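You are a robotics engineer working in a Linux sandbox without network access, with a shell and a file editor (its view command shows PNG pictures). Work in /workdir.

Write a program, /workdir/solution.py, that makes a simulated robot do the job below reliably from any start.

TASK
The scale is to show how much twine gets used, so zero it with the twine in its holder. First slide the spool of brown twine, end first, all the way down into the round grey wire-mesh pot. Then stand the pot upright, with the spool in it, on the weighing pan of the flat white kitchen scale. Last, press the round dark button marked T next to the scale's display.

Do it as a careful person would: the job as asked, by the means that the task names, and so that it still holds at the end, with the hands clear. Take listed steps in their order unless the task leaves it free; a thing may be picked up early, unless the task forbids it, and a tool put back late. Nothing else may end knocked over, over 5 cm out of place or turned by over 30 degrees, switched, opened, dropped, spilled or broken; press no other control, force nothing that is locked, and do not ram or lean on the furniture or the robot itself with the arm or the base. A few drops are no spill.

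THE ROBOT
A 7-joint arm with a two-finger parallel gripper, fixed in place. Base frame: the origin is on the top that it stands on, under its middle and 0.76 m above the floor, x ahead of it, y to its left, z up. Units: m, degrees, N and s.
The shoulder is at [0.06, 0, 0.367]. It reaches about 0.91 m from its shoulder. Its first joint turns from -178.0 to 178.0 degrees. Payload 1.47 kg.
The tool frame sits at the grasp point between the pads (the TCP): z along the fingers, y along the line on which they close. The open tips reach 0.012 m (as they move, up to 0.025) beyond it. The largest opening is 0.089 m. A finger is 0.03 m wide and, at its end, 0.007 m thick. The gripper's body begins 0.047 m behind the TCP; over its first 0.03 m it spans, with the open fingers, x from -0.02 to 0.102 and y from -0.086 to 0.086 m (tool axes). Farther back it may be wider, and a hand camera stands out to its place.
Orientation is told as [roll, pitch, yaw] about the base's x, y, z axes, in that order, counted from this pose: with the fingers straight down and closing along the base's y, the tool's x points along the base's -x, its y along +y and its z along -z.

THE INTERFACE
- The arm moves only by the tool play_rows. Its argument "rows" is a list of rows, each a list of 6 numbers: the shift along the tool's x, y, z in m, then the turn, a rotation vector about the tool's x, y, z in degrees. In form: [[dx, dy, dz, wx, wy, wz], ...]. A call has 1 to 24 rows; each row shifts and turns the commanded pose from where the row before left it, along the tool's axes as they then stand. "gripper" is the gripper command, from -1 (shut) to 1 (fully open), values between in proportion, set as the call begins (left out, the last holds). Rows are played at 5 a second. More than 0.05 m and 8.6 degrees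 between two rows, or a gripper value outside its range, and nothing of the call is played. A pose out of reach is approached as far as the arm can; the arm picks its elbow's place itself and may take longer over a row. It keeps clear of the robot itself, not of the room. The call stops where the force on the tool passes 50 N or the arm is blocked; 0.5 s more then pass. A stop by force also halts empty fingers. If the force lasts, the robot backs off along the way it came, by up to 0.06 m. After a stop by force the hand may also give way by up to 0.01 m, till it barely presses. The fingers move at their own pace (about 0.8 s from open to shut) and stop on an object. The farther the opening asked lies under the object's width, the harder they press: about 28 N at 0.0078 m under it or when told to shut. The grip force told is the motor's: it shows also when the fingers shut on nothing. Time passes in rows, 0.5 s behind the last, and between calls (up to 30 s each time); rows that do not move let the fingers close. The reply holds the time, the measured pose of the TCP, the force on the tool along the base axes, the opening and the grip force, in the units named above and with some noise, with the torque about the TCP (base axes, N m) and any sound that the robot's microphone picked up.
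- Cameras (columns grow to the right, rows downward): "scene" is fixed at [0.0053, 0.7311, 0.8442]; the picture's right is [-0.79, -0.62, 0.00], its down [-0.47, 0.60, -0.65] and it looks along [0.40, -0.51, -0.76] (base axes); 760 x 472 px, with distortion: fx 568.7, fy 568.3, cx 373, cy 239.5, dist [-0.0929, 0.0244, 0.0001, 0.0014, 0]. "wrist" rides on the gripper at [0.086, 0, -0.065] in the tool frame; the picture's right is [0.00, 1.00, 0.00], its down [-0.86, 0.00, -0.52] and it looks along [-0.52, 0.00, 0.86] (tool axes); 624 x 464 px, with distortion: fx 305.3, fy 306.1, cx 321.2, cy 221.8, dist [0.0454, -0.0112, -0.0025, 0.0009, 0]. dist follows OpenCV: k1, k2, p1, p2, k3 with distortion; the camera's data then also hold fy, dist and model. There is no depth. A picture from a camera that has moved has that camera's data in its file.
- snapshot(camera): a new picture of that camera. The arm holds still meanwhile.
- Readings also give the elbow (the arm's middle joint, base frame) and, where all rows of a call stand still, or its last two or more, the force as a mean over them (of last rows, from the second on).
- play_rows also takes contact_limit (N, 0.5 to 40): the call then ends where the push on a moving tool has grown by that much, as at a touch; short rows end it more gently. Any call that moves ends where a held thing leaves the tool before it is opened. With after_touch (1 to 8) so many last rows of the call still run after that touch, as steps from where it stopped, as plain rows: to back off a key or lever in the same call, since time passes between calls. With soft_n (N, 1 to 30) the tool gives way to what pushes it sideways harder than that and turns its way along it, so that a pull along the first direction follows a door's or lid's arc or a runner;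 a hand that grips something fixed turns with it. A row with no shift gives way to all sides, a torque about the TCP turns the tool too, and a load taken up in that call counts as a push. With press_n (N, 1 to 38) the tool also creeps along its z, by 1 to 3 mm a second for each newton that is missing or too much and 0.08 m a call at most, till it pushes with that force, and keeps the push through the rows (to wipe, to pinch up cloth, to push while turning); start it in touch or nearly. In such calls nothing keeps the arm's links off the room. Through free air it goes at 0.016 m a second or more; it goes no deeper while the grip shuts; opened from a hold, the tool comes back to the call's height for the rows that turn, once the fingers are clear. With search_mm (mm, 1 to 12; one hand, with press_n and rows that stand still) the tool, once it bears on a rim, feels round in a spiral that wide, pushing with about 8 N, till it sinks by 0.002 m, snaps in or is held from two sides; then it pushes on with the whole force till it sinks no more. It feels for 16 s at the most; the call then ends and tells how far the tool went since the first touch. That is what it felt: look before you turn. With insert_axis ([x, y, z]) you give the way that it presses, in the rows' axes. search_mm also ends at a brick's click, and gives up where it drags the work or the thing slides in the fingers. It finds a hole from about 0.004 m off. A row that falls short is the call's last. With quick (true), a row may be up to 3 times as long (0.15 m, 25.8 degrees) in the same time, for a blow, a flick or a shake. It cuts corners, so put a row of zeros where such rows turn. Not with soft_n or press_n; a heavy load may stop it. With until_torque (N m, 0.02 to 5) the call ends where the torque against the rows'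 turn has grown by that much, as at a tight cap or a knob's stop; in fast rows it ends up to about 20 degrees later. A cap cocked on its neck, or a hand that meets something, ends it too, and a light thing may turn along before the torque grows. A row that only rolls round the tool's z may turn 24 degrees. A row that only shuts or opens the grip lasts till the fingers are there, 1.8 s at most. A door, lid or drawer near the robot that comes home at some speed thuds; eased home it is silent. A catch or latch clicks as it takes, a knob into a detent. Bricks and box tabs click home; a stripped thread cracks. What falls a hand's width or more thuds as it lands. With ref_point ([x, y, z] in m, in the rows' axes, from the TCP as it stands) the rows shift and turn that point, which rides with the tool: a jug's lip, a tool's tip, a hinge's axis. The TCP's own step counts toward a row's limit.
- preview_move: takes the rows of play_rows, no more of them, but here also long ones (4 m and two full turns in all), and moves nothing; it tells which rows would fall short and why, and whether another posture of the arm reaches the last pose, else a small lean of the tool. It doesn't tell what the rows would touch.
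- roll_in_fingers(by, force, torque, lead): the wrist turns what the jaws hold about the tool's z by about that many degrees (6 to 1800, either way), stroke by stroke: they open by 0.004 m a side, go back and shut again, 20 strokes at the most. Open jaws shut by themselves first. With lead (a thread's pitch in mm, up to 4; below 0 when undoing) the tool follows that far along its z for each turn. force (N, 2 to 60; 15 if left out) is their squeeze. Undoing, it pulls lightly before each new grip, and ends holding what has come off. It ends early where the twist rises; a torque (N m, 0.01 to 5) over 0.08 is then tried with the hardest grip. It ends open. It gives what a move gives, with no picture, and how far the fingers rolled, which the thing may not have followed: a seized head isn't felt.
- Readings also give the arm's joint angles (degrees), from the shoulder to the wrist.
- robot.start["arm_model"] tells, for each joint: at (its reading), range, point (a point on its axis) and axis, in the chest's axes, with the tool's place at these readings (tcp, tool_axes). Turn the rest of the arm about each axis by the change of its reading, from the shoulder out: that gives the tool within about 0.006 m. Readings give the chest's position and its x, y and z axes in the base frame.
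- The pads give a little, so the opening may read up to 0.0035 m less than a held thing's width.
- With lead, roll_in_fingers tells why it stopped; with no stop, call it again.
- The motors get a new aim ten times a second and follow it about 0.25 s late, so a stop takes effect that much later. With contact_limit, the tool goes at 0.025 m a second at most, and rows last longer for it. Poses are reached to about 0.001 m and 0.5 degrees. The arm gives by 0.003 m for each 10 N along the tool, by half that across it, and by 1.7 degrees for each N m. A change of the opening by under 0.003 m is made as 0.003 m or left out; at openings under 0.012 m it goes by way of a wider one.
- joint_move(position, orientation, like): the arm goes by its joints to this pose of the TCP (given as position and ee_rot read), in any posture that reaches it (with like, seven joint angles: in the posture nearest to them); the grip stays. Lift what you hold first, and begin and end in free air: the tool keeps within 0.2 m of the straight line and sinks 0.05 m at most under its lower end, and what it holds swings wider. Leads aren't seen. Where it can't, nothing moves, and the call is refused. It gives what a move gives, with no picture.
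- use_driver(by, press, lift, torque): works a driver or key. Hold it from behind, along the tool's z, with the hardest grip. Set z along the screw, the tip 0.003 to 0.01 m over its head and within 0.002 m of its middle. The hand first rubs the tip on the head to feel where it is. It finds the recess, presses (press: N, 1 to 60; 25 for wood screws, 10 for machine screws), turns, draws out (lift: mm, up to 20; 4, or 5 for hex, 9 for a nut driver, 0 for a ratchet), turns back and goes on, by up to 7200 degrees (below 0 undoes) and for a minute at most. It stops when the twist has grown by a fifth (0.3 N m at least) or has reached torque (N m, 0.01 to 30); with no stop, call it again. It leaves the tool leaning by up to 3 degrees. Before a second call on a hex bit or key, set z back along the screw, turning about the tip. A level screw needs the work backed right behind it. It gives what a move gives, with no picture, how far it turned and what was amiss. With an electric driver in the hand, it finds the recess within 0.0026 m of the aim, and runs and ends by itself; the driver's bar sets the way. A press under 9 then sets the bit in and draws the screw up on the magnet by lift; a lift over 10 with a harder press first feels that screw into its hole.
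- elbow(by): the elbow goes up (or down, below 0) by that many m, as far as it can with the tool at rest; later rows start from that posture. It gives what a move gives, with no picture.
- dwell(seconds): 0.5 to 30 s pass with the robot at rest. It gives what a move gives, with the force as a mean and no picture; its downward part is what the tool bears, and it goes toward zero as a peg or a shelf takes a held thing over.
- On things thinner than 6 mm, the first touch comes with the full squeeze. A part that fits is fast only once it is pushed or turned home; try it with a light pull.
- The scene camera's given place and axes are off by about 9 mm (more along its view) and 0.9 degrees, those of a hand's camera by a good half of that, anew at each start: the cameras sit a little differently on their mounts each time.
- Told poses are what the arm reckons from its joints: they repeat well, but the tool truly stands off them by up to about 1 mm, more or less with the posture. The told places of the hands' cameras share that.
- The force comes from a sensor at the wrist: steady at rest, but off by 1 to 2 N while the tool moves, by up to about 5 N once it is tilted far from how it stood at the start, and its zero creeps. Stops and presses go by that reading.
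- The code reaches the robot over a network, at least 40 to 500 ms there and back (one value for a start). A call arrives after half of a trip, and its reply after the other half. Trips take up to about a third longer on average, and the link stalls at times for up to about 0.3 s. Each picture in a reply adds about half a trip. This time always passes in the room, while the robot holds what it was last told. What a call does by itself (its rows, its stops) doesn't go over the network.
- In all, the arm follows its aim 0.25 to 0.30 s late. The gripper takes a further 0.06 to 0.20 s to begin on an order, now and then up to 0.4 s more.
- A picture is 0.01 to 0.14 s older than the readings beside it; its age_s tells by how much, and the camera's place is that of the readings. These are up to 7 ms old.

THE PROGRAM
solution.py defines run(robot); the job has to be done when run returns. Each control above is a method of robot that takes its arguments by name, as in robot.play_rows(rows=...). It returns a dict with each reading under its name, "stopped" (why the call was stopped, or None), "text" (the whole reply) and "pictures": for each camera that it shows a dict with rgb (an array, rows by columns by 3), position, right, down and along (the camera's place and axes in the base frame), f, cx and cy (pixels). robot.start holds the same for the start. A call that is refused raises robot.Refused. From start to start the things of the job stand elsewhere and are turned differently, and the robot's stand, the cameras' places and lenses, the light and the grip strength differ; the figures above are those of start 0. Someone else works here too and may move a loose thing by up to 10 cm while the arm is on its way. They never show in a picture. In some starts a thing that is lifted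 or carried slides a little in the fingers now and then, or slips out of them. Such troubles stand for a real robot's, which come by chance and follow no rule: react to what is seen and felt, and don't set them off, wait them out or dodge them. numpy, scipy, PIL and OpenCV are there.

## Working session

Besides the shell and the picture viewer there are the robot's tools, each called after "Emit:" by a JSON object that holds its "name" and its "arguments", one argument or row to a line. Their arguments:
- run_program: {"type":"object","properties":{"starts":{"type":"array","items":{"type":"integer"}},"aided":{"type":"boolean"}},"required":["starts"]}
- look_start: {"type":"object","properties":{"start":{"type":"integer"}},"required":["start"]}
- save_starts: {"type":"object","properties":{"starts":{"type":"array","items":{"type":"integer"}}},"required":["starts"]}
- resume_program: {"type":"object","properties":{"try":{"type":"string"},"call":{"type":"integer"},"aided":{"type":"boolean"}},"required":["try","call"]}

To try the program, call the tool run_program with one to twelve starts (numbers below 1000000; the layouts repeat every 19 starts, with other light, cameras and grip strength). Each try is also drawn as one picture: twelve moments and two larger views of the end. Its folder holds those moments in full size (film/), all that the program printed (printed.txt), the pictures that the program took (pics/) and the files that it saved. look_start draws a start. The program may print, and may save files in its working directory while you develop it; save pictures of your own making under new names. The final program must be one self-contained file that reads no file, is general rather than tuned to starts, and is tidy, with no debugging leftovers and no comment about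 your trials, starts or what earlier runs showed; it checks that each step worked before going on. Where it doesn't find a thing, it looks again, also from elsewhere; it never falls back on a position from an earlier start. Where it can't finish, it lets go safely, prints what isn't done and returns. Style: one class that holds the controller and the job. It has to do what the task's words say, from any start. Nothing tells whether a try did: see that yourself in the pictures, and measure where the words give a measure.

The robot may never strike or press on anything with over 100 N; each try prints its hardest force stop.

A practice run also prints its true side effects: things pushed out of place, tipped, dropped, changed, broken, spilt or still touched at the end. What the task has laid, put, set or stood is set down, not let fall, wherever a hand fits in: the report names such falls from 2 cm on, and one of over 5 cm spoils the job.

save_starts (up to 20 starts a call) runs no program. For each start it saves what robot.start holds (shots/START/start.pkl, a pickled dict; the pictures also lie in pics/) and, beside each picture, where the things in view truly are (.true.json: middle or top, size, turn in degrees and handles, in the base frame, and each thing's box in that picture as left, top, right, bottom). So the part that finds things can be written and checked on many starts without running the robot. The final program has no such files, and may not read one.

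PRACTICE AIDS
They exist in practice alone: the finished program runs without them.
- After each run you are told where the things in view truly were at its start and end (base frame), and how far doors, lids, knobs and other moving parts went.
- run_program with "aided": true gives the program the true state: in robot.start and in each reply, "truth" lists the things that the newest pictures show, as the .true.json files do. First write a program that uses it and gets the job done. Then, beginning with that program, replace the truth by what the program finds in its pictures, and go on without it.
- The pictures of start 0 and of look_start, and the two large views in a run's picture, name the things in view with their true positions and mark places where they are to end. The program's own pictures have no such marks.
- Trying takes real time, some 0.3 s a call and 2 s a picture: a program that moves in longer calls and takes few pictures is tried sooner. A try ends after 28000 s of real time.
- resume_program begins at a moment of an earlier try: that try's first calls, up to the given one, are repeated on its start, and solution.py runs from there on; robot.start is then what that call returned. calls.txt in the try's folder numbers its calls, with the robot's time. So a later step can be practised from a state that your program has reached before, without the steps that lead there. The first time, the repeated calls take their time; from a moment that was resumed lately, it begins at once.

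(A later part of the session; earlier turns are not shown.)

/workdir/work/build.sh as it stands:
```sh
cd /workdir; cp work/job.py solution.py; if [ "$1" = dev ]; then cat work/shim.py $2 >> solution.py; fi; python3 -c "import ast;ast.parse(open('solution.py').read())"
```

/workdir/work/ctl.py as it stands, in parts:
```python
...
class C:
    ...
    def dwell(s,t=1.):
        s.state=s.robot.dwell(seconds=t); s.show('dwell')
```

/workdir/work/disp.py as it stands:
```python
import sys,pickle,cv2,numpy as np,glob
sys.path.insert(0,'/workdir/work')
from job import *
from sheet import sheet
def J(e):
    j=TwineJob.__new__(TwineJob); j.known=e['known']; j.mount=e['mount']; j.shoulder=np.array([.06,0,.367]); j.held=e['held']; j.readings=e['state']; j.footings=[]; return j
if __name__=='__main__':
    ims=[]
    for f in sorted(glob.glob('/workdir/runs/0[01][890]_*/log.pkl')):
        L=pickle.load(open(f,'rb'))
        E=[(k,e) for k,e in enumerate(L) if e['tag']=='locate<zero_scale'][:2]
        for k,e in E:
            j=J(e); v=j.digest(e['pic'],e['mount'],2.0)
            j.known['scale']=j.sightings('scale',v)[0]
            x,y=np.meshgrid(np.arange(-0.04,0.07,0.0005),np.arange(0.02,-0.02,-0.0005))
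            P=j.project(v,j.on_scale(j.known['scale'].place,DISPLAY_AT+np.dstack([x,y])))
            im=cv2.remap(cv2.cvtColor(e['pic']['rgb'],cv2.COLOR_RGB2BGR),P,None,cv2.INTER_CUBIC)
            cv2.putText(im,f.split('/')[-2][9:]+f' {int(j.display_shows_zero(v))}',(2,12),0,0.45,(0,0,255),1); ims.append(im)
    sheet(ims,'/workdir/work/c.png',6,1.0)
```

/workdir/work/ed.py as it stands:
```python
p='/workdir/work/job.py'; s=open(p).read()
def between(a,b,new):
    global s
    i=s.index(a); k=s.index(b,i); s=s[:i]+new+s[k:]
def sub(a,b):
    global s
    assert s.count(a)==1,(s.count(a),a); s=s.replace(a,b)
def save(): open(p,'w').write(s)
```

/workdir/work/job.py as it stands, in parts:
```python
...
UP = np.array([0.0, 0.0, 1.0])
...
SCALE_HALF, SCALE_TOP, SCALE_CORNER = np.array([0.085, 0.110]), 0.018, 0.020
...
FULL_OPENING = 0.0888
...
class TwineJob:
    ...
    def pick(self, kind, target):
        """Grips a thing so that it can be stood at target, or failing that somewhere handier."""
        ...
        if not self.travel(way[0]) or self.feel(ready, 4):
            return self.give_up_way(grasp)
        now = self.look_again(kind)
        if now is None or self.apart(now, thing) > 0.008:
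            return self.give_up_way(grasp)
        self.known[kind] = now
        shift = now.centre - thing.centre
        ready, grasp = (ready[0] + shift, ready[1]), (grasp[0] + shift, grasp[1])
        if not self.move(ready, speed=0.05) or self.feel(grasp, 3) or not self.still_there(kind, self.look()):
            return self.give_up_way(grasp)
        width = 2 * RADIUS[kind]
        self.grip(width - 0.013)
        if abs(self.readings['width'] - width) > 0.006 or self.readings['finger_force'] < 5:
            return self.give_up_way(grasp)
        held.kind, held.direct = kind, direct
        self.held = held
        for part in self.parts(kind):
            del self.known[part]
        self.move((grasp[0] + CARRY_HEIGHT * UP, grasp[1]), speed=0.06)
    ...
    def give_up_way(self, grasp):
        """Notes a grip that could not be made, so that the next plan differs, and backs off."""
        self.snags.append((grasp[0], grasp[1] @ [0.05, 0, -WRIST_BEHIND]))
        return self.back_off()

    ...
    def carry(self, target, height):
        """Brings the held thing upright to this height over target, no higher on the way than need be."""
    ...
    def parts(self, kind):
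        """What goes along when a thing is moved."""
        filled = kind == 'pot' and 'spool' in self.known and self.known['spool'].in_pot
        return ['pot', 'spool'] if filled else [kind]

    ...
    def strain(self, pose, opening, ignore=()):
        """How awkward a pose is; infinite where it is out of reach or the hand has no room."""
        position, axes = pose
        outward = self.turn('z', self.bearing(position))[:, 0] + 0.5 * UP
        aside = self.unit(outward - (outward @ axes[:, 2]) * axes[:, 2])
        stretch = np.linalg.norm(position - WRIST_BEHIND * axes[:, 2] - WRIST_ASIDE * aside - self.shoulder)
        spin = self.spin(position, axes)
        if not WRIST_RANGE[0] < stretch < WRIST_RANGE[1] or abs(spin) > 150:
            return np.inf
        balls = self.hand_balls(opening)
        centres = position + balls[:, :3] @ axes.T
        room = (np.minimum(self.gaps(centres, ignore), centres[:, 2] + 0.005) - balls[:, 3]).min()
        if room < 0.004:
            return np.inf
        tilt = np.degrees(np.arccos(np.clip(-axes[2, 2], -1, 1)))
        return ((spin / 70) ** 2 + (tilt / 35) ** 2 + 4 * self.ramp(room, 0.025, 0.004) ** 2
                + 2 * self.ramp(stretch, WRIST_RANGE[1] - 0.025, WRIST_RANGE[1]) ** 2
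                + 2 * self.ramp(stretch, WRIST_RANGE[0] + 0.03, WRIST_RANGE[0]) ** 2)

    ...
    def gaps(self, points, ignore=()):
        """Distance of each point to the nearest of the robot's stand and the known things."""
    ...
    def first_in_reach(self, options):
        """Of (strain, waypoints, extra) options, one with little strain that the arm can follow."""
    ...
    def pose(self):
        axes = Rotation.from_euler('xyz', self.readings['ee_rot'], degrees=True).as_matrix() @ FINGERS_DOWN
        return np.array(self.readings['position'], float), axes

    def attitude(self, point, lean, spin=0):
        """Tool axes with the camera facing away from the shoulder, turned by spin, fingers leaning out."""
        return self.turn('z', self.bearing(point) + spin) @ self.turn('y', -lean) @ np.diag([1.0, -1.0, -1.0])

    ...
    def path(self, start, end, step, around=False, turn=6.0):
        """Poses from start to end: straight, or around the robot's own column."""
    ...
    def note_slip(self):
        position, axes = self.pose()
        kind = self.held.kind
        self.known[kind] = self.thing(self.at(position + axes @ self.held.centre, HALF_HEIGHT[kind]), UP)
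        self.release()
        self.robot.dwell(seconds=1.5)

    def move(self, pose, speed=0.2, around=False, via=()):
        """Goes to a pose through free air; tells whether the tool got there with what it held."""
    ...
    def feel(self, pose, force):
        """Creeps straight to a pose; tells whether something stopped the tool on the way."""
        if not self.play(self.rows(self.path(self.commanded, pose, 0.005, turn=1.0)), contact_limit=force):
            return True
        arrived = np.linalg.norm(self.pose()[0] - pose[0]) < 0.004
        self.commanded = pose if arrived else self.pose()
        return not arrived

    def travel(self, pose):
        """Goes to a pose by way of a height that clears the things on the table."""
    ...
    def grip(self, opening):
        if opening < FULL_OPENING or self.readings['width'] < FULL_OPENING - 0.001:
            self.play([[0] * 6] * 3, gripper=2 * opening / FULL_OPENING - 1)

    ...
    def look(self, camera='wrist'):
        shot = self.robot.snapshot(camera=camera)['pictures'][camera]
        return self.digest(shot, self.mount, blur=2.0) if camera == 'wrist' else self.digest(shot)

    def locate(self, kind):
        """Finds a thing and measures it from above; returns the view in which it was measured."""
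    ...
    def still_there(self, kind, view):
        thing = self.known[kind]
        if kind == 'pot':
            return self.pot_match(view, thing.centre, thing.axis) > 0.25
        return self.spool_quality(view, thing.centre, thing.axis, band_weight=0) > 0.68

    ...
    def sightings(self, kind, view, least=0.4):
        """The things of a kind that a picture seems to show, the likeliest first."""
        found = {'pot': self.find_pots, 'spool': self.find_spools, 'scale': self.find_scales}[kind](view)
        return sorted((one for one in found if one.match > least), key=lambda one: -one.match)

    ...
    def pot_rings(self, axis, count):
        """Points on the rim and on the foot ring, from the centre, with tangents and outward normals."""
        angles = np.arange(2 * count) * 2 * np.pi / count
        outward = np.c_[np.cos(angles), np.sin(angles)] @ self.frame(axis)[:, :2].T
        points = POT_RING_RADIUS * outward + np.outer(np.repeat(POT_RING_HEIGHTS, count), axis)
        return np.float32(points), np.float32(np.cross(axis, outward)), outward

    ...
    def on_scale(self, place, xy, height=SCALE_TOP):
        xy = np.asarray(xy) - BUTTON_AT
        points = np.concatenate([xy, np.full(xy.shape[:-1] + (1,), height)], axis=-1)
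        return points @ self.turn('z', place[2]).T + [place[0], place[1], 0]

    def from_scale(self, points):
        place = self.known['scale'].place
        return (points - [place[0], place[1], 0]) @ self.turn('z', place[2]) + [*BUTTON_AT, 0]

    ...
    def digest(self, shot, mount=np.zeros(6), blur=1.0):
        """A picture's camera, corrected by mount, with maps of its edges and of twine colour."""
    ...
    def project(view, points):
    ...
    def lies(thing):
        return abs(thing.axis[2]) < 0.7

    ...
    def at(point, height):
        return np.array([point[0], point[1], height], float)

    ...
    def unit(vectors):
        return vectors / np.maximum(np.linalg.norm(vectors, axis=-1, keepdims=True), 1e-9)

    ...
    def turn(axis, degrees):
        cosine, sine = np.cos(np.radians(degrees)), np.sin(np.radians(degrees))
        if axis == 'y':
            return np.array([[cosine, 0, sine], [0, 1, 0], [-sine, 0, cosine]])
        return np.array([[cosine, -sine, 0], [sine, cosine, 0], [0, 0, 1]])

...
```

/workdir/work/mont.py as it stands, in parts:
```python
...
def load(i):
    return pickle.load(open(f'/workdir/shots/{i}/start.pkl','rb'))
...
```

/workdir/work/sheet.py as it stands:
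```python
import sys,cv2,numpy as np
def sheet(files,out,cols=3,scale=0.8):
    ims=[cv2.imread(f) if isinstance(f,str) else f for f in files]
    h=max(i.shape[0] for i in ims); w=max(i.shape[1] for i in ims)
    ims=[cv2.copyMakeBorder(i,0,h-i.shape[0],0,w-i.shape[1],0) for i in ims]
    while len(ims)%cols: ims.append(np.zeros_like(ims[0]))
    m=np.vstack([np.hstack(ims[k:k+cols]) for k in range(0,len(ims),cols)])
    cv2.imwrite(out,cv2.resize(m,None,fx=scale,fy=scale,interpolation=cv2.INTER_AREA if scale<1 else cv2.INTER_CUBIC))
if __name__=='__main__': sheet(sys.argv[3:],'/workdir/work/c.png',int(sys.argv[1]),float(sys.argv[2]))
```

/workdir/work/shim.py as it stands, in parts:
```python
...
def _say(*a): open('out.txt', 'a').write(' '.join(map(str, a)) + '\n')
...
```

```bash
cd /workdir/work && python3 - <<'E'
from ed import *
sub("""        if not self.move(ready, speed=0.05) or self.feel(grasp, 3) or not self.still_there(kind, self.look()):
            return self.give_up_way(grasp)
""","""        if not self.move(ready, speed=0.05):
            return self.give_up_way(grasp)
        if self.feel(grasp, 3):
            short = self.pose()[0] - grasp[0]
            if not self.lies(thing) or np.linalg.norm(short) > 0.006:
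                return self.give_up_way(grasp)
            self.move((grasp[0] + short + 0.002 * UP, grasp[1]), speed=0.02)
            held.centre -= (short + 0.002 * UP) @ grasp[1] * [1, 0, 1]
        if not self.still_there(kind, self.look()):
            return self.give_up_way(grasp)
""")
sub("centres[:, 2] + 0.005) - balls","centres[:, 2] + 0.003) - balls")
save()
E
cat > pre_mishap.py <<'E'

def _tip_pot(job):
    rng = np.random.default_rng(); c = job.known['pot'].centre; full = 'spool' in job.parts('pot')
    for _ in range(3000):
        a = rng.uniform(0, 360); d = job.turn('z', a)[:, 0]; land = job.at(c + .11 * d, .04)
        if job.from_scale(land)[1] < .0 or job.from_scale(land + .05 * d)[1] < -.04 or job.gaps(land + np.outer([-.04, 0, .05], d), job.parts('pot')).min() < .045 or job.gaps(job.at(land + .04 * d, .01)[None], job.parts('pot'))[0] < .04: continue
        for lean in (0, -15, 15):
            ps = [(job.at(c + s * d, z), job.attitude(c, lean)) for s, z in ((-.075, .24), (-.075, .113), (.02, .113), (.02, .24))]
            if max(job.strain(p, 0, job.parts('pot')) for p in ps) < 5: break
        else: continue
        job.grip(0); job.travel(ps[0]); job.move(ps[1]); job.move(ps[2], speed=.2); job.move(ps[3]); job.grip(FULL_OPENING)
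        break
def _report(job):
    job.robot.dwell(seconds=2); job.robot.snapshot(camera='scene'); job.robot.snapshot(camera='wrist')
    _say('PRE', MODE, *[(job.robot.T[n]['centre'], job.robot.T[n]['tilt']) for n in ('pen pot', 'cord spool')])
def _once(name, f):
    old = getattr(TwineJob, name)
    def g(self, *a):
        setattr(TwineJob, name, old); return f(self, *a)
    setattr(TwineJob, name, g)
def _prelude(job):
    rng = np.random.default_rng()
    if MODE == 'empty': _once('fill_pot', lambda j: (j.locate('spool'), _tip_pot(j), _report(j)) and False)
    if MODE == 'full': _once('move_pot_to_pan', lambda j: (_tip_pot(j), _report(j)) and False)
    def rim(j):
        p, ax = j.pose(); inward = j.turn('z', j.known['scale'].place[2] + 90 + rng.normal(0, 50))[:, 0]
        j.move((p + rng.uniform(.008, .035) * inward, ax)); j.note_slip(); _report(j); return False
    if MODE == 'rim': _once('slide_in', rim)
    def edge(j, target):
        p, ax = j.pose(); e = j.on_scale(j.known['scale'].place, [-SCALE_HALF[0] - rng.uniform(-.005, .025), rng.uniform(.03, .09)])
        j.move((p + j.at(e - target, 0), ax)); j.note_slip(); _report(j); return False
    if MODE == 'edge': _once('set_down', edge)
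E
cd .. ; (cat work/pre_mishap.py; echo "MODE='empty'") > /tmp/pre.py; bash work/build.sh dev /tmp/pre.py
```

```text
(no output)
```

Emit:
{"name": "run_program", "arguments": {
  "starts": [4,10,11],
  "aided": true
}}

```text
start 4: the program ran to its end; ended at 145 s after 84 calls; force stops 0; side effects: none; picture: runs/017_start4/film.png
truly, at the start (base frame, m): cord spool middle [0.252, 0.047, 0.056], turned -124.0 degrees; pen pot middle [0.631, -0.052, 0.049], turned -118.0 degrees; kitchen scale pan top [0.845, 0.018, 0.018], turned 0.0 degrees; kitchen scale tare button middle [0.9, -0.086, 0.019], slid to -0.0 (shut 0.0, open 0.002); loaded glue stick middle [0.231, 0.268, 0.113], slid to 0.0 (shut 0.0, open 0.1); red and white braid middle [0.445, 0.362, 0.087], its own corners [[0.399, 0.202, 0.003], [0.425, 0.191, 0.003], [0.467, 0.455, 0.03], [0.439, 0.454, 0.029]], 63% lying open
truly, at the end (base frame, m): cord spool middle [0.842, 0.017, 0.078], turned -131.0 degrees; pen pot middle [0.845, 0.017, 0.067], turned -105.0 degrees; kitchen scale pan top [0.845, 0.018, 0.018], turned 0.0 degrees; kitchen scale tare button middle [0.9, -0.086, 0.019], slid to -0.0 (shut 0.0, open 0.002); kitchen scale middle [0.845, 0.0, 0.009], turned 0.0 degrees; green and white spare braid middle [0.905, 0.155, 0.003], its own corners [[1.155, 0.141, 0.003], [1.155, 0.169, 0.003], [0.655, 0.169, 0.003], [0.655, 0.141, 0.003]], 100% lying open; length of red ribbon middle [0.92, 0.204, 0.0], its own corners [[1.12, 0.21, 0.0], [1.119, 0.223, 0.0], [0.72, 0.198, 0.0], [0.721, 0.185, 0.0]], 100% lying open; length of white cord middle [0.898, 0.27, 0.002]; clothes peg middle [0.883, 0.358, 0.005], turned 140.0 degrees; peg jaw middle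 [0.884, 0.366, 0.005], turned to -0.0 degrees (shut 0.0, open 14.0)
truly, parts that move: kitchen scale tare button slides from 0 (shut) to 2 (open) mm: -0 at the start, -0 to -0 on the way, -0 at the end; loaded glue stick slides from 0 (shut) to 100 (open) mm: 0 at the start, 0 to 0 on the way, 0 at the end; glue gun switch slides from 0 (shut) to 7 (open) mm: 7 at the start, 7 to 7 on the way, 7 at the end; peg jaw turns from 0 (shut) to 14 (open) degrees: -0 at the start, -0 to -0 on the way, -0 at the end; peg jaw turns from 0 (shut) to 14 (open) degrees: -0 at the start, -0 to -0 on the way, -0 at the end; peg jaw turns from 0 (shut) to 14 (open) degrees: -0 at the start, -0 to -0 on the way, -0 at the end
Done: the spool is in the pot, the pot is on the pan, and the scale is zeroed.

start 10: the program ran to its end; ended at 147 s after 84 calls; force stops 0; side effects: none; picture: runs/017_start10/film.png
truly, at the start (base frame, m): cord spool middle [0.232, 0.017, 0.056], turned -49.0 degrees; pen pot middle [0.581, -0.011, 0.049], turned -95.0 degrees; kitchen scale pan top [0.805, 0.018, 0.018], turned 0.0 degrees; kitchen scale tare button middle [0.86, -0.086, 0.019], slid to -0.0 (shut 0.0, open 0.002)
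truly, at the end (base frame, m): cord spool middle [0.803, 0.018, 0.078], turned -60.0 degrees; pen pot middle [0.804, 0.018, 0.067], turned -103.0 degrees; kitchen scale tare button middle [0.86, -0.086, 0.019], slid to -0.0 (shut 0.0, open 0.002); kitchen scale middle [0.805, 0.0, 0.009], turned 0.0 degrees; green and white spare braid middle [0.805, 0.155, 0.003], its own corners [[1.055, 0.141, 0.003], [1.055, 0.169, 0.003], [0.555, 0.169, 0.003], [0.555, 0.141, 0.003]], 100% lying open; length of red ribbon middle [0.82, 0.204, 0.0], its own corners [[1.02, 0.21, 0.0], [1.019, 0.223, 0.0], [0.62, 0.198, 0.0], [0.621, 0.185, 0.0]], 100% lying open; length of white cord middle [0.798, 0.27, 0.002]
truly, parts that move: kitchen scale tare button slides from 0 (shut) to 2 (open) mm: -0 at the start, -0 to -0 on the way, -0 at the end; loaded glue stick slides from 0 (shut) to 100 (open) mm: 0 at the start, 0 to 0 on the way, 0 at the end; glue gun switch slides from 0 (shut) to 7 (open) mm: 7 at the start, 7 to 7 on the way, 7 at the end; glue gun trigger turns from 0 (shut) to 22 (open) degrees: -0 at the start, -0 to -0 on the way, -0 at the end; feed collar slides from 0 (shut) to 6 (open) mm: -0 at the start, -0 to -0 on the way, -0 at the end; wire stand turns from 0 (shut) to 70 (open) degrees: -0 at the start, -0 to -0 on the way, -0 at the end
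Done: the spool is in the pot, the pot is on the pan, and the scale is zeroed.

start 11: the program ran to its end; ended at 179 s after 83 calls; force stops 0; side effects: none; picture: runs/017_start11/film.png
truly, at the start (base frame, m): cord spool middle [0.343, -0.159, 0.056], turned 158.0 degrees; pen pot middle [0.155, -0.264, 0.049], turned 100.0 degrees; kitchen scale pan top [0.519, -0.493, 0.018], turned -45.0 degrees; kitchen scale tare button middle [0.484, -0.605, 0.019], slid to -0.0 (shut 0.0, open 0.002)
truly, at the end (base frame, m): cord spool middle [0.517, -0.492, 0.078], turned 130.0 degrees; pen pot middle [0.517, -0.491, 0.067], turned 96.0 degrees; kitchen scale tare button middle [0.484, -0.605, 0.019], slid to -0.0 (shut 0.0, open 0.002); kitchen scale middle [0.506, -0.505, 0.009], turned -45.0 degrees; green and white spare braid middle [0.644, -0.424, 0.003], its own corners [[0.811, -0.611, 0.003], [0.83, -0.591, 0.003], [0.477, -0.237, 0.003], [0.457, -0.257, 0.003]], 100% lying open; length of red ribbon middle [0.689, -0.4, 0.0], its own corners [[0.834, -0.537, 0.0], [0.843, -0.527, 0.0], [0.543, -0.263, 0.0], [0.535, -0.272, 0.0]], 100% lying open; length of white cord middle [0.72, -0.338, 0.002]; clothes peg middle [0.772, -0.265, 0.005], turned 95.0 degrees
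truly, parts that move: kitchen scale tare button slides from 0 (shut) to 2 (open) mm: -0 at the start, -0 to -0 on the way, -0 at the end; loaded glue stick slides from 0 (shut) to 100 (open) mm: 0 at the start, 0 to 0 on the way, 0 at the end; feed collar slides from 0 (shut) to 6 (open) mm: -0 at the start, -0 to -0 on the way, -0 at the end; glue gun switch slides from 0 (shut) to 7 (open) mm: 7 at the start, 7 to 7 on the way, 7 at the end; glue gun trigger turns from 0 (shut) to 22 (open) degrees: -0 at the start, -0 to -0 on the way, -0 at the end; wire stand turns from 0 (shut) to 70 (open) degrees: -0 at the start, -0 to -0 on the way, -0 at the end
Done: the spool is in the pot, the pot is on the pan, and the scale is zeroed.
```

```bash
cd /workdir && python3 work/ev.py runs/017_* | cut -c1-900
```

```text
017_start10 P(e10) cal W P S PRE empty ([0.543, 0.052, 0.049], 0) ([0.232, 0.017, 0.056], 0) P S plan-25/5,0 st1.0 held st0.39 past.89 slideT P in.90(e4) plan15/4,0 st0.55 down P in.88 W click v displT P in.88
017_start11 P cal W P S PRE empty ([0.203, -0.211, 0.049], 0) ([0.343, -0.159, 0.056], 0) P S plan-5/0,0 st0.97 held past.82 slideT P in.85 plan-5/-4,-15 st0.55 down P in.82 W click v displT P in.83
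017_start4 P(e5) cal W P S PRE empty ([0.644, 0.013, 0.049], 0) ([0.252, 0.047, 0.056], 0) P S plan-20/-3,0 st1.0 held past.77 slideT P in.89(e4) plan25/-1,0 st0.8 down P in.94 W click v displT P in.94
```

```bash
cd /workdir/work && python3 - <<'E'
s=open('pre_mishap.py').read()
i=s.index('def _tip_pot'); k=s.index('def _report')
s=s[:i]+'''def _tip_pot(job):
    while not job.pick('pot', None): job.locate('pot')
    h = job.held; job.carry(h.target, .1); c = job.at(h.target, .07); opts = []
    for spin in np.random.default_rng().permutation(np.arange(-90, 91, 15)):
        for t in (62, -62):
            ax = job.attitude(c, h.lean + t, spin); pose = (c - ax @ h.centre, ax); d = job.unit((ax @ h.axis) * [1, 1, 0])
            if job.strain(pose, FULL_OPENING) < 9 and job.gaps(job.at(c, .03) + np.outer([-.04, .04, .09], d)).min() > .04 and job.from_scale(c + .08 * d)[1] > -.04: opts.append((0, [pose], None))
    way, _ = job.first_in_reach(opts)
    job.move((way[0][0] + .03 * UP, way[0][1])); job.move((way[0][0] - .005 * UP, way[0][1])); job.note_slip()
'''+s[k:]
s=s.replace("""    if MODE == 'empty'""","""    global MODE
    if isinstance(MODE, list): MODE = MODE[rng.integers(len(MODE))]
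    if MODE == 'empty'""")
open('pre_mishap.py','w').write(s)
E
cd .. ; (cat work/pre_mishap.py; echo "MODE=['empty','full']") > /tmp/pre.py; bash work/build.sh dev /tmp/pre.py
```

```text
(no output)
```

Emit:
{"name": "run_program", "arguments": {
  "starts": [4,10,11,16],
  "aided": true
}}

```text
start 4: the program ran to its end; ended at 270 s after 140 calls; force stops 0; side effects: pen pot tipped; picture: runs/018_start4/film.png
truly, at the start (base frame, m): cord spool middle [0.252, 0.047, 0.056], turned -124.0 degrees; pen pot middle [0.631, -0.052, 0.049], turned -118.0 degrees; kitchen scale pan top [0.845, 0.018, 0.018], turned 0.0 degrees; kitchen scale tare button middle [0.9, -0.086, 0.019], slid to -0.0 (shut 0.0, open 0.002); loaded glue stick middle [0.231, 0.268, 0.113], slid to 0.0 (shut 0.0, open 0.1); red and white braid middle [0.445, 0.362, 0.087], its own corners [[0.399, 0.202, 0.003], [0.425, 0.191, 0.003], [0.467, 0.455, 0.03], [0.439, 0.454, 0.029]], 63% lying open
truly, at the end (base frame, m): cord spool middle [0.512, -0.041, 0.056], turned -155.0 degrees; pen pot middle [0.616, -0.029, 0.039], turned 172.0 degrees; kitchen scale pan top [0.845, 0.018, 0.018], turned 0.0 degrees; kitchen scale tare button middle [0.9, -0.086, 0.019], slid to -0.0 (shut 0.0, open 0.002); kitchen scale middle [0.845, 0.0, 0.009], turned 0.0 degrees; green and white spare braid middle [0.905, 0.155, 0.003], its own corners [[1.155, 0.141, 0.003], [1.155, 0.169, 0.003], [0.655, 0.169, 0.003], [0.655, 0.141, 0.003]], 100% lying open; length of red ribbon middle [0.92, 0.204, 0.0], its own corners [[1.12, 0.21, 0.0], [1.119, 0.223, 0.0], [0.72, 0.198, 0.0], [0.721, 0.185, 0.0]], 100% lying open; length of white cord middle [0.898, 0.27,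 0.002]; clothes peg middle [0.883, 0.358, 0.005], turned 140.0 degrees
truly, parts that move: kitchen scale tare button slides from 0 (shut) to 2 (open) mm: -0 at the start, -0 to -0 on the way, -0 at the end; loaded glue stick slides from 0 (shut) to 100 (open) mm: 0 at the start, 0 to 0 on the way, 0 at the end; glue gun switch slides from 0 (shut) to 7 (open) mm: 7 at the start, 7 to 7 on the way, 7 at the end; peg jaw turns from 0 (shut) to 14 (open) degrees: -0 at the start, -0 to -0 on the way, -0 at the end; glue gun trigger turns from 0 (shut) to 22 (open) degrees: -0 at the start, -0 to -0 on the way, -0 at the end; wire stand turns from 0 (shut) to 70 (open) degrees: -0 at the start, -0 to -0 on the way, -0 at the end; feed collar slides from 0 (shut) to 6 (open) mm: -0 at the start, -0 to -0 on the way, -0 at the end; peg jaw turns from 0 (shut) to 14 (open) degrees: -0 at the start, -0 to -0 on the way, -0 at the end
Stopped, because the pot cannot be gripped where it is. Not done: put the spool into the pot; stand the pot on the pan; zero the scale.

start 10: the program ran to its end; ended at 629 s after 296 calls; force stops 0; side effects: pen pot tipped; picture: runs/018_start10/film.png
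truly, at the start (base frame, m): cord spool middle [0.232, 0.017, 0.056], turned -49.0 degrees; pen pot middle [0.581, -0.011, 0.049], turned -95.0 degrees; kitchen scale pan top [0.805, 0.018, 0.018], turned 0.0 degrees; kitchen scale tare button middle [0.86, -0.086, 0.019], slid to -0.0 (shut 0.0, open 0.002)
truly, at the end (base frame, m): cord spool middle [0.232, 0.017, 0.056], turned -49.0 degrees; pen pot middle [0.563, 0.016, 0.04], turned -151.0 degrees; kitchen scale pan top [0.805, 0.018, 0.018], turned 0.0 degrees; kitchen scale tare button middle [0.86, -0.086, 0.019], slid to -0.0 (shut 0.0, open 0.002); desk fan vanes middle [-0.172, 0.591, 0.191], turned to 0.0 degrees (shut 0.0, open 180.0); hot glue stick middle [-0.215, 0.369, 0.005], turned 90.0 degrees; hot glue stick middle [-0.215, 0.388, 0.005], turned 90.0 degrees; hot glue stick middle [-0.215, 0.407, 0.005], turned 90.0 degrees; feed collar middle [0.112, 0.314, 0.081], slid to -0.0 (shut 0.0, open 0.006); loaded glue stick middle [0.131, 0.268, 0.113], slid to 0.0 (shut 0.0, open 0.1); drip tile middle [-0.215, 0.265, 0.004], turned 4.0 degrees; glue gun cord middle [-0.097, 0.217, 0.006]; desk fan speed dial middle [-0.164, 0.585, 0.047], turned to 0.0 degrees (shut 0.0, open 120.0); desk fan middle [-0.212, 0.625, 0.144], turned 50.0 degrees; glue gun middle [0.138, 0.305, 0.066], turned 0.0 degrees; glue gun plug middle [-0.38, 0.36, 0.043], turned 0.0 degrees
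truly, parts that move: kitchen scale tare button slides from 0 (shut) to 2 (open) mm: -0 at the start, -0 to -0 on the way, -0 at the end; loaded glue stick slides from 0 (shut) to 100 (open) mm: 0 at the start, 0 to 0 on the way, 0 at the end; glue gun switch slides from 0 (shut) to 7 (open) mm: 7 at the start, 7 to 7 on the way, 7 at the end; glue gun trigger turns from 0 (shut) to 22 (open) degrees: -0 at the start, -0 to -0 on the way, -0 at the end; feed collar slides from 0 (shut) to 6 (open) mm: -0 at the start, -0 to -0 on the way, -0 at the end; wire stand turns from 0 (shut) to 70 (open) degrees: -0 at the start, -0 to -0 on the way, -0 at the end; peg jaw turns from 0 (shut) to 14 (open) degrees: -0 at the start, -0 to -0 on the way, -0 at the end; peg jaw turns from 0 (shut) to 14 (open) degrees: -0 at the start, -0 to -0 on the way, -0 at the end
Stopped, because it found no way there; nothing moved. Not done: put the spool into the pot; stand the pot on the pan; zero the scale.

start 11: the program ran to its end; ended at 400 s after 167 calls; force stops 0; side effects: pen pot tipped; picture: runs/018_start11/film.png
truly, at the start (base frame, m): cord spool middle [0.343, -0.159, 0.056], turned 158.0 degrees; pen pot middle [0.155, -0.264, 0.049], turned 100.0 degrees; kitchen scale pan top [0.519, -0.493, 0.018], turned -45.0 degrees; kitchen scale tare button middle [0.484, -0.605, 0.019], slid to -0.0 (shut 0.0, open 0.002)
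truly, at the end (base frame, m): cord spool middle [0.39, -0.279, 0.056], turned 138.0 degrees; pen pot middle [0.242, -0.3, 0.04], turned 53.0 degrees; kitchen scale pan top [0.519, -0.493, 0.018], turned -45.0 degrees; kitchen scale tare button middle [0.484, -0.605, 0.019], slid to -0.0 (shut 0.0, open 0.002)
truly, parts that move: kitchen scale tare button slides from 0 (shut) to 2 (open) mm: -0 at the start, -0 to -0 on the way, -0 at the end; loaded glue stick slides from 0 (shut) to 100 (open) mm: 0 at the start, 0 to 0 on the way, 0 at the end; feed collar slides from 0 (shut) to 6 (open) mm: -0 at the start, -0 to -0 on the way, -0 at the end; glue gun switch slides from 0 (shut) to 7 (open) mm: 7 at the start, 7 to 7 on the way, 7 at the end; glue gun trigger turns from 0 (shut) to 22 (open) degrees: -0 at the start, -0 to -0 on the way, -0 at the end; wire stand turns from 0 (shut) to 70 (open) degrees: -0 at the start, -0 to -0 on the way, -0 at the end; peg jaw turns from 0 (shut) to 14 (open) degrees: -0 at the start, -0 to -0 on the way, -0 at the end; peg jaw turns from 0 (shut) to 14 (open) degrees: -0 at the start, -0 to -0 on the way, -0 at the end
Stopped, because it found no way there; nothing moved. Not done: put the spool into the pot; stand the pot on the pan; zero the scale.

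start 16: the program ran to its end; ended at 119 s after 67 calls; force stops 0; side effects: pen pot tipped; picture: runs/018_start16/film.png
truly, at the start (base frame, m): cord spool middle [0.021, 0.567, 0.056], turned -1.0 degrees; pen pot middle [0.064, 0.284, 0.049], turned -20.0 degrees; kitchen scale pan top [-0.018, 0.735, 0.018], turned 90.0 degrees; kitchen scale tare button middle [0.086, 0.79, 0.019], slid to -0.0 (shut 0.0, open 0.002); green and white spare braid middle [-0.155, 0.605, 0.003], its own corners [[-0.141, 0.855, 0.003], [-0.169, 0.855, 0.003], [-0.169, 0.355, 0.003], [-0.141, 0.355, 0.003]], 100% lying open; length of red ribbon middle [-0.204, 0.62, 0.0], its own corners [[-0.21, 0.82, 0.0], [-0.223, 0.819, 0.0], [-0.199, 0.42, 0.0], [-0.185, 0.421, 0.0]], 100% lying open; length of white cord middle [-0.27, 0.598, 0.002]; clothes peg middle [-0.358, 0.583, 0.005], turned -130.0 degrees; peg jaw middle [-0.366, 0.584, 0.005], turned to -0.0 degrees (shut 0.0, open 14.0); red and white braid middle [-0.362, 0.145, 0.087], its own corners [[-0.202, 0.099, 0.003], [-0.191, 0.125, 0.003], [-0.455, 0.167, 0.03], [-0.454, 0.139, 0.029]], 63% lying open; ribbon rose middle [-0.463, 0.39, 0.01], turned -176.0 degrees; ribbon rose middle [-0.471, 0.418, 0.01], turned -163.0 degrees; ribbon rose middle [-0.473, 0.464, 0.01], turned 123.0 degrees; trim tray middle [-0.475, 0.46, 0.009], turned 90.0 degrees; ribbon bow middle [-0.479, 0.523, 0.008], turned -155.0 degrees; peg jaw middle [-0.428, 0.624, 0.005], turned to -0.0 degrees (shut 0.0, open 14.0)
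truly, at the end (base frame, m): cord spool middle [0.021, 0.567, 0.056], turned -1.0 degrees; pen pot middle [0.016, 0.349, 0.04], turned 61.0 degrees; kitchen scale pan top [-0.018, 0.735, 0.018], turned 90.0 degrees; kitchen scale tare button middle [0.086, 0.79, 0.019], slid to -0.0 (shut 0.0, open 0.002)
truly, parts that move: kitchen scale tare button slides from 0 (shut) to 2 (open) mm: -0 at the start, -0 to -0 on the way, -0 at the end; peg jaw turns from 0 (shut) to 14 (open) degrees: -0 at the start, -0 to -0 on the way, -0 at the end; peg jaw turns from 0 (shut) to 14 (open) degrees: -0 at the start, -0 to -0 on the way, -0 at the end; peg jaw turns from 0 (shut) to 14 (open) degrees: -0 at the start, -0 to -0 on the way, -0 at the end; loaded glue stick slides from 0 (shut) to 100 (open) mm: 0 at the start, 0 to 0 on the way, 0 at the end
Stopped, because it found no way there; nothing moved. Not done: put the spool into the pot; stand the pot on the pan; zero the scale.
```

```bash
cd /workdir && python3 work/ev.py runs/018_* | cut -c1-900
```

```text
018_start10 P(e10) cal W P S planNone/ plan0/1,0 st0.51 SLIP PRE empty ([0.563, 0.016, 0.04], 90) ([0.232, 0.017, 0.056], 0) ?s ?w ?s ?w ?s ?w ?s ?w ?s ?w ?s ?w ?s
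018_start11 P cal W P S planNone/ plan0/0,0 pickF P planNone/ plan0/2,0 st0.58 SLIP PRE empty ([0.242, -0.3, 0.04], 90) ([0.343, -0.159, 0.056], 0) ?s ?w ?s ?w ?s P(e139) in.91(e4) plan5/10,0 in.91(e4) again(e4) st0.91 held st-0.02 past.67(e160)(z0.0) slideF down ?s
018_start16 P cal W P S planNone/ plan0/1,0 st-0.03 pickF P planNone/ plan0/-3,0 st0.47 SLIP PRE empty ([0.016, 0.349, 0.04], 90) ([0.021, 0.567, 0.056], 0) ?s
018_start4 P(e5) cal W P S planNone/ plan0/-5,0 st0.56 SLIP PRE empty ([0.616, -0.029, 0.039], 91) ([0.252, 0.047, 0.056], 0) P(e365) in.95(e4) plan-20/-3,0 in.96(e4) again(e4) st0.97 held st-0.02 pastNone slideF down ?s ?w P(e211) in.95(e4) plan5/16,0 in.95(e4) again(e4) st0.95 held st0.0 pastNone slideF down ?s P(e258)(z0.0) mouthF planNone/ planNone/
```

```bash
cd /workdir && for d in 10 16 4 11; do echo == $d; grep -A7 PRE runs/018_start$d/out.txt | cut -c1-170; tail -n 3 runs/018_start$d/out.txt | cut -c1-170; done; cat > /tmp/t.py <<'E'
import sys,pickle,cv2; sys.path.insert(0,'/workdir/work')
from sheet import sheet
ims=[]
for d in (10,16,4,11):
    L=pickle.load(open(f'/workdir/runs/018_start{d}/log.pkl','rb'))
    k0=[k for k,e in enumerate(L) if e['tag'].startswith('locate<work') and e['truth']['pen pot']['tilt']>45][0]
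    for k in (k0,k0+1):
        im=cv2.resize(cv2.cvtColor(L[k]['pic']['rgb'],cv2.COLOR_RGB2BGR),(624,464)); cv2.putText(im,f"{d}:{k} {L[k]['tag']}",(5,20),0,0.6,(0,255,255),2); ims.append(im)
sheet(ims,'/workdir/work/c.png',4,.55)
E
python3 /tmp/t.py
```

```text
== 10
PRE empty ([0.563, 0.016, 0.04], 90) ([0.232, 0.017, 0.056], 0)
    #36 play_ 67.1 [0.544, 0.0509, 0.2402] [-0.1, 61.9, 118.7] F [-0.9, 0.9, 0.1] w 0.0887 0.0 q [103, 69, -80, 133, 9, 32, 86]  
    #37 play_ 68.4 [0.5441, 0.0513, 0.3303] [0.0, 62.0, 118.8] F [-0.9, 1.1, 0.7] w 0.0887 0.0 q [108, 65, -92, 131, 6, 39, 79]  
    #38 joint 72.6 [0.4598, -0.0094, 0.3297] [-0.1, 0.0, 178.9] F [-0.3, 0.0, 0.0] w 0.0887 0.0 q [-1, -13, 0, 130, 0, 63, 0]  
    #39 play_ 74.0 [0.5799, -0.0124, 0.2401] [0.0, 0.0, 178.4] F [-0.2, 0.0, 0.4] w 0.0887 0.0 q [-1, 15, 0, 113, 0, 52, 0]  
    #40 pic 10 wrist locate<work
    #41 play_ 77.8 [0.5793, -0.0128, 0.3301] [0.0, 0.2, 178.4] F [0.1, 0.2, -0.1] w 0.0887 0.0 q [-1, 9, 0, 105, 0, 65, 0]  
    #42 joint 79.2 [0.4595, -0.0093, 0.3303] [0.0, 0.2, 178.4] F [0.0, -0.2, 0.4] w 0.0887 0.0 q [-1, -14, 0, 131, 0, 63, 0]  
    #294 play_ 628.2 [-0.1272, 0.3558, 0.3758] [0.2, 36.7, -62.2] F [0.6, -1.5, 0.6] w 0.0887 0.0 q [134, -40, -18, 157, -25, 26, 18]  
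    #295 play_ 629.3 [-0.1275, 0.3554, 0.3292] [0.2, 36.7, -62.2] F [0.5, -1.0, 0.3] w 0.0887 0.0 q [131, -35, -17, 162, -27, 16, 20]  
set_aside False (0s)
== 16
PRE empty ([0.016, 0.349, 0.04], 90) ([0.021, 0.567, 0.056], 0)
    #51 play_ 84.5 [-0.023, 0.384, 0.2397] [1.3, -62.0, -28.6] F [-0.5, 0.2, 0.0] w 0.0888 0.1 q [104, 35, 20, 97, -36, 110, -17]  
    #52 play_ 89.3 [0.0412, 0.352, 0.2401] [0.0, 0.4, -87.0] F [0.5, 0.5, 0.0] w 0.0888 0.1 q [79, -16, 14, 149, 5, 47, -4]  
    #53 pic 14 wrist locate<work
    #54 play_ 95.4 [0.296, 0.07, 0.24] [-0.1, -4.6, -163.8] F [-0.1, 0.4, -0.1] w 0.0888 0.1 q [33, -38, -17, 163, -12, 59, 10]  
    #55 pic 15 wrist locate<work
    #56 play_ 99.4 [0.2948, 0.0693, 0.3304] [0.0, -4.4, -163.9] F [0.0, 0.1, 0.3] w 0.0888 0.1 q [33, -44, -13, 151, -9, 77, 10]  
    #57 joint 101.0 [0.4438, 0.1142, 0.3299] [0.0, -0.1, -163.6] F [-0.1, 0.5, 0.2] w 0.0888 0.1 q [16, -13, 0, 130, 0, 63, 0]  
    #65 joint 116.7 [0.4406, 0.1226, 0.3301] [0.0, 0.1, -162.0] F [0.3, 0.3, 0.0] w 0.0888 0.0 q [17, -13, 0, 130, 0, 63, 0]  
    #66 joint 118.8 [0.1533, 0.3882, 0.3299] [0.0, -0.2, -103.3] F [0.3, 0.0, -0.2] w 0.0888 0.1 q [74, -13, 2, 130, 1, 63, -1]  
set_aside False (0s)
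== 4
PRE empty ([0.616, -0.029, 0.039], 91) ([0.252, 0.047, 0.056], 0)
    #37 play_ 71.0 [0.6369, 0.0196, 0.24] [0.2, 61.7, 85.2] F [0.2, -0.6, -0.6] w 0.0883 0.1 q [60, 69, -65, 80, -1, 77, 105]  
    #38 play_ 72.2 [0.6365, 0.0186, 0.3295] [0.3, 61.6, 85.3] F [0.1, -0.5, -0.7] w 0.0883 0.1 q [62, 63, -70, 77, -4, 83, 99]  
    #39 joint 74.9 [0.4578, -0.0365, 0.3301] [0.1, 0.1, 174.8] F [-0.1, 0.0, -0.2] w 0.0883 0.2 q [-5, -13, 0, 131, 0, 63, 0]  
    #40 play_ 76.7 [0.6306, -0.0521, 0.2387] [0.1, -0.1, 174.7] F [0.4, 0.0, -0.2] w 0.0883 0.0 q [-5, 24, 0, 99, 0, 56, 0]  
    #41 pic 10 wrist locate<work
    #42 play_ 82.8 [0.2696, 0.1199, 0.2403] [0.1, 0.0, -150.4] F [0.2, 1.0, -0.4] w 0.0883 0.0 q [18, -44, 12, 167, 10, 56, -8]  
    #43 pic 11 wrist locate<work
plan_pick ('pot', None) (0s)
plan_pick ('pot', None) (3s)
set_aside False (0s)
== 11
PRE empty ([0.242, -0.3, 0.04], 90) ([0.343, -0.159, 0.056], 0)
    #50 play_ 103.4 [0.2787, -0.3331, 0.2415] [0.0, -61.9, 147.9] F [0.3, 0.2, 0.1] w 0.0888 0.1 q [-43, 42, -6, 81, -13, 116, -16]  
    #51 play_ 104.6 [0.2791, -0.335, 0.2399] [0.1, -62.0, 147.8] F [0.4, 0.1, 0.3] w 0.0888 0.1 q [-43, 43, -6, 81, -13, 116, -17]  
    #52 play_ 108.8 [0.2179, -0.2945, 0.2398] [-0.2, 0.3, 117.8] F [0.0, 0.0, 0.2] w 0.0888 0.0 q [-51, -20, -11, 152, -5, 47, 4]  
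    #53 pic 13 wrist locate<work
    #54 play_ 113.8 [0.2184, -0.2935, 0.3297] [-0.2, 0.6, 117.5] F [0.0, 0.0, 0.0] w 0.0888 0.0 q [-53, -28, -8, 142, -4, 64, 4]  
    #55 joint 115.2 [0.2495, -0.3538, 0.3293] [-0.1, -0.1, 118.2] F [0.3, 0.1, 0.1] w 0.0888 0.0 q [-60, -13, -2, 130, 0, 63, 0]  
    #56 joint 118.2 [0.4299, 0.1522, 0.3301] [-0.1, 0.0, -157.6] F [0.2, 0.1, 0.0] w 0.0888 0.1 q [22, -13, 0, 130, 0, 63, 0]  
    #165 play_ 398.4 [-0.6354, 0.3721, 0.2584] [0.1, 31.9, -28.4] F [-0.1, -0.4, -0.1] w 0.0888 0.0 q [116, 81, 88, 64, -97, 64, 31]  
    #166 play_ 399.6 [-0.6355, 0.3725, 0.2713] [0.1, 31.9, -28.4] F [-0.1, -0.1, 0.1] w 0.0888 0.2 q [116, 80, 88, 63, -96, 65, 31]  
set_aside False (0s)
```

View /workdir/work/c.png

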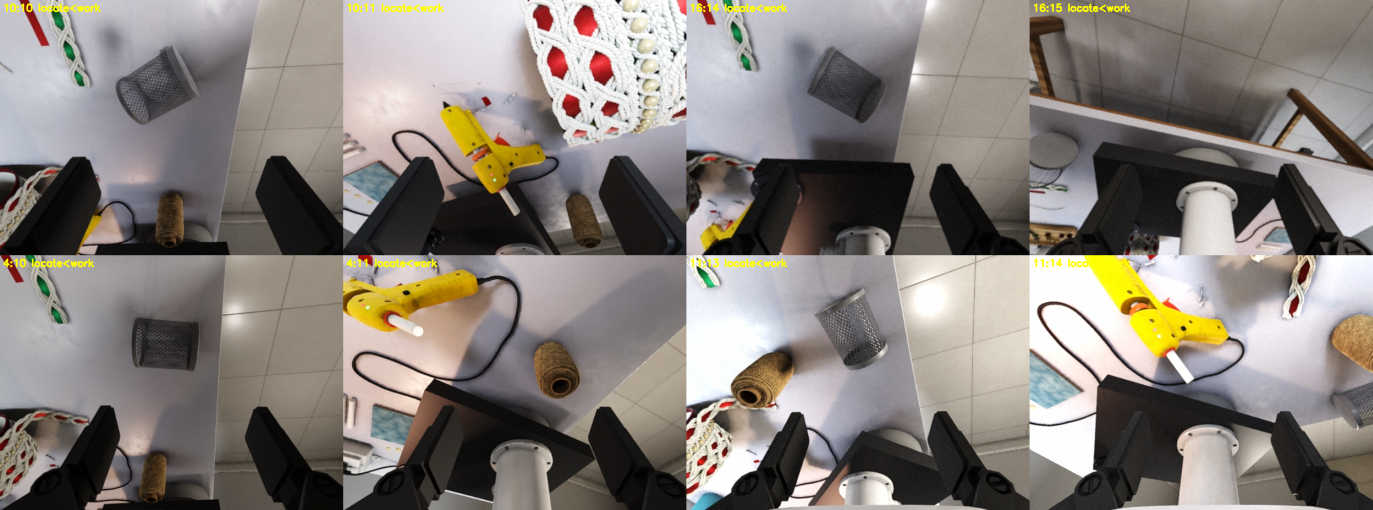

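```bash
cd /workdir && cat > /tmp/t.py <<'E'
import sys; sys.path.insert(0,'/workdir/work')
from disp import *
ims=[]
for d,ks in ((10,(10,)),(16,(14,15)),(4,(10,11)),(11,(13,))):
    L=pickle.load(open(f'/workdir/runs/018_start{d}/log.pkl','rb'))
    for k in ks:
        e=L[k]; j=J(e); v=j.digest(e['pic'],e['mount'],2.0); T=np.array(e['truth']['pen pot']['centre'])
        im=cv2.cvtColor(e['pic']['rgb'],cv2.COLOR_RGB2BGR)
        ps=j.sightings('pot',v,0)
        print(d,k,[(round(float(p.match),2),int(1e3*np.linalg.norm(p.centre-T)),round(float(abs(p.axis[2])),1)) for p in ps])
        for p in ps[:2]:
            for q in j.project(v,p.centre+j.pot_rings(p.axis,40)[0]): cv2.circle(im,tuple(np.int32(q)),1,(0,255,0) if p is ps[0] else (0,0,255),-1)
        g=cv2.GaussianBlur(np.abs(v.shade-cv2.GaussianBlur(v.shade,(0,0),1.5)),(0,0),2)
        ims+= [im,np.uint8(np.clip(g*5000,0,255))[...,None].repeat(3,2)]
sheet(ims,'/workdir/work/c.png',4,.55)
E
python3 /tmp/t.py
```

```text
10 10 [(0.84, 515, 0.0), (0.76, 429, 0.0), (0.76, 466, 0.0), (0.76, 451, 0.0), (0.49, 328, 1.0), (0.39, 334, 1.0), (0.37, 566, 1.0), (0.34, 427, 1.0)]
16 14 [(0.73, 388, 0.0), (0.68, 563, 0.0), (0.67, 516, 0.0), (0.63, 579, 0.0), (0.3, 273, 1.0), (0.29, 492, 1.0), (0.29, 696, 1.0), (0.29, 443, 1.0)]
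16 15 [(0.84, 650, 0.0), (0.77, 557, 0.0), (0.74, 633, 0.0), (0.67, 809, 0.0), (0.43, 653, 1.0), (0.37, 268, 1.0), (0.37, 41, 1.0), (0.35, 128, 1.0)]
4 10 [(0.89, 381, 0.0), (0.79, 365, 0.0), (0.79, 353, 0.0), (0.79, 327, 0.0), (0.48, 367, 1.0), (0.41, 325, 1.0), (0.41, 367, 1.0), (0.38, 613, 1.0)]
4 11 [(0.65, 377, 1.0), (0.53, 676, 1.0), (0.45, 411, 1.0), (0.41, 385, 1.0)]
11 13 [(0.83, 377, 0.0), (0.72, 432, 0.0), (0.71, 410, 0.0), (0.7, 391, 0.0), (0.52, 481, 1.0), (0.42, 594, 1.0), (0.37, 402, 1.0), (0.36, 538, 1.0)]
```

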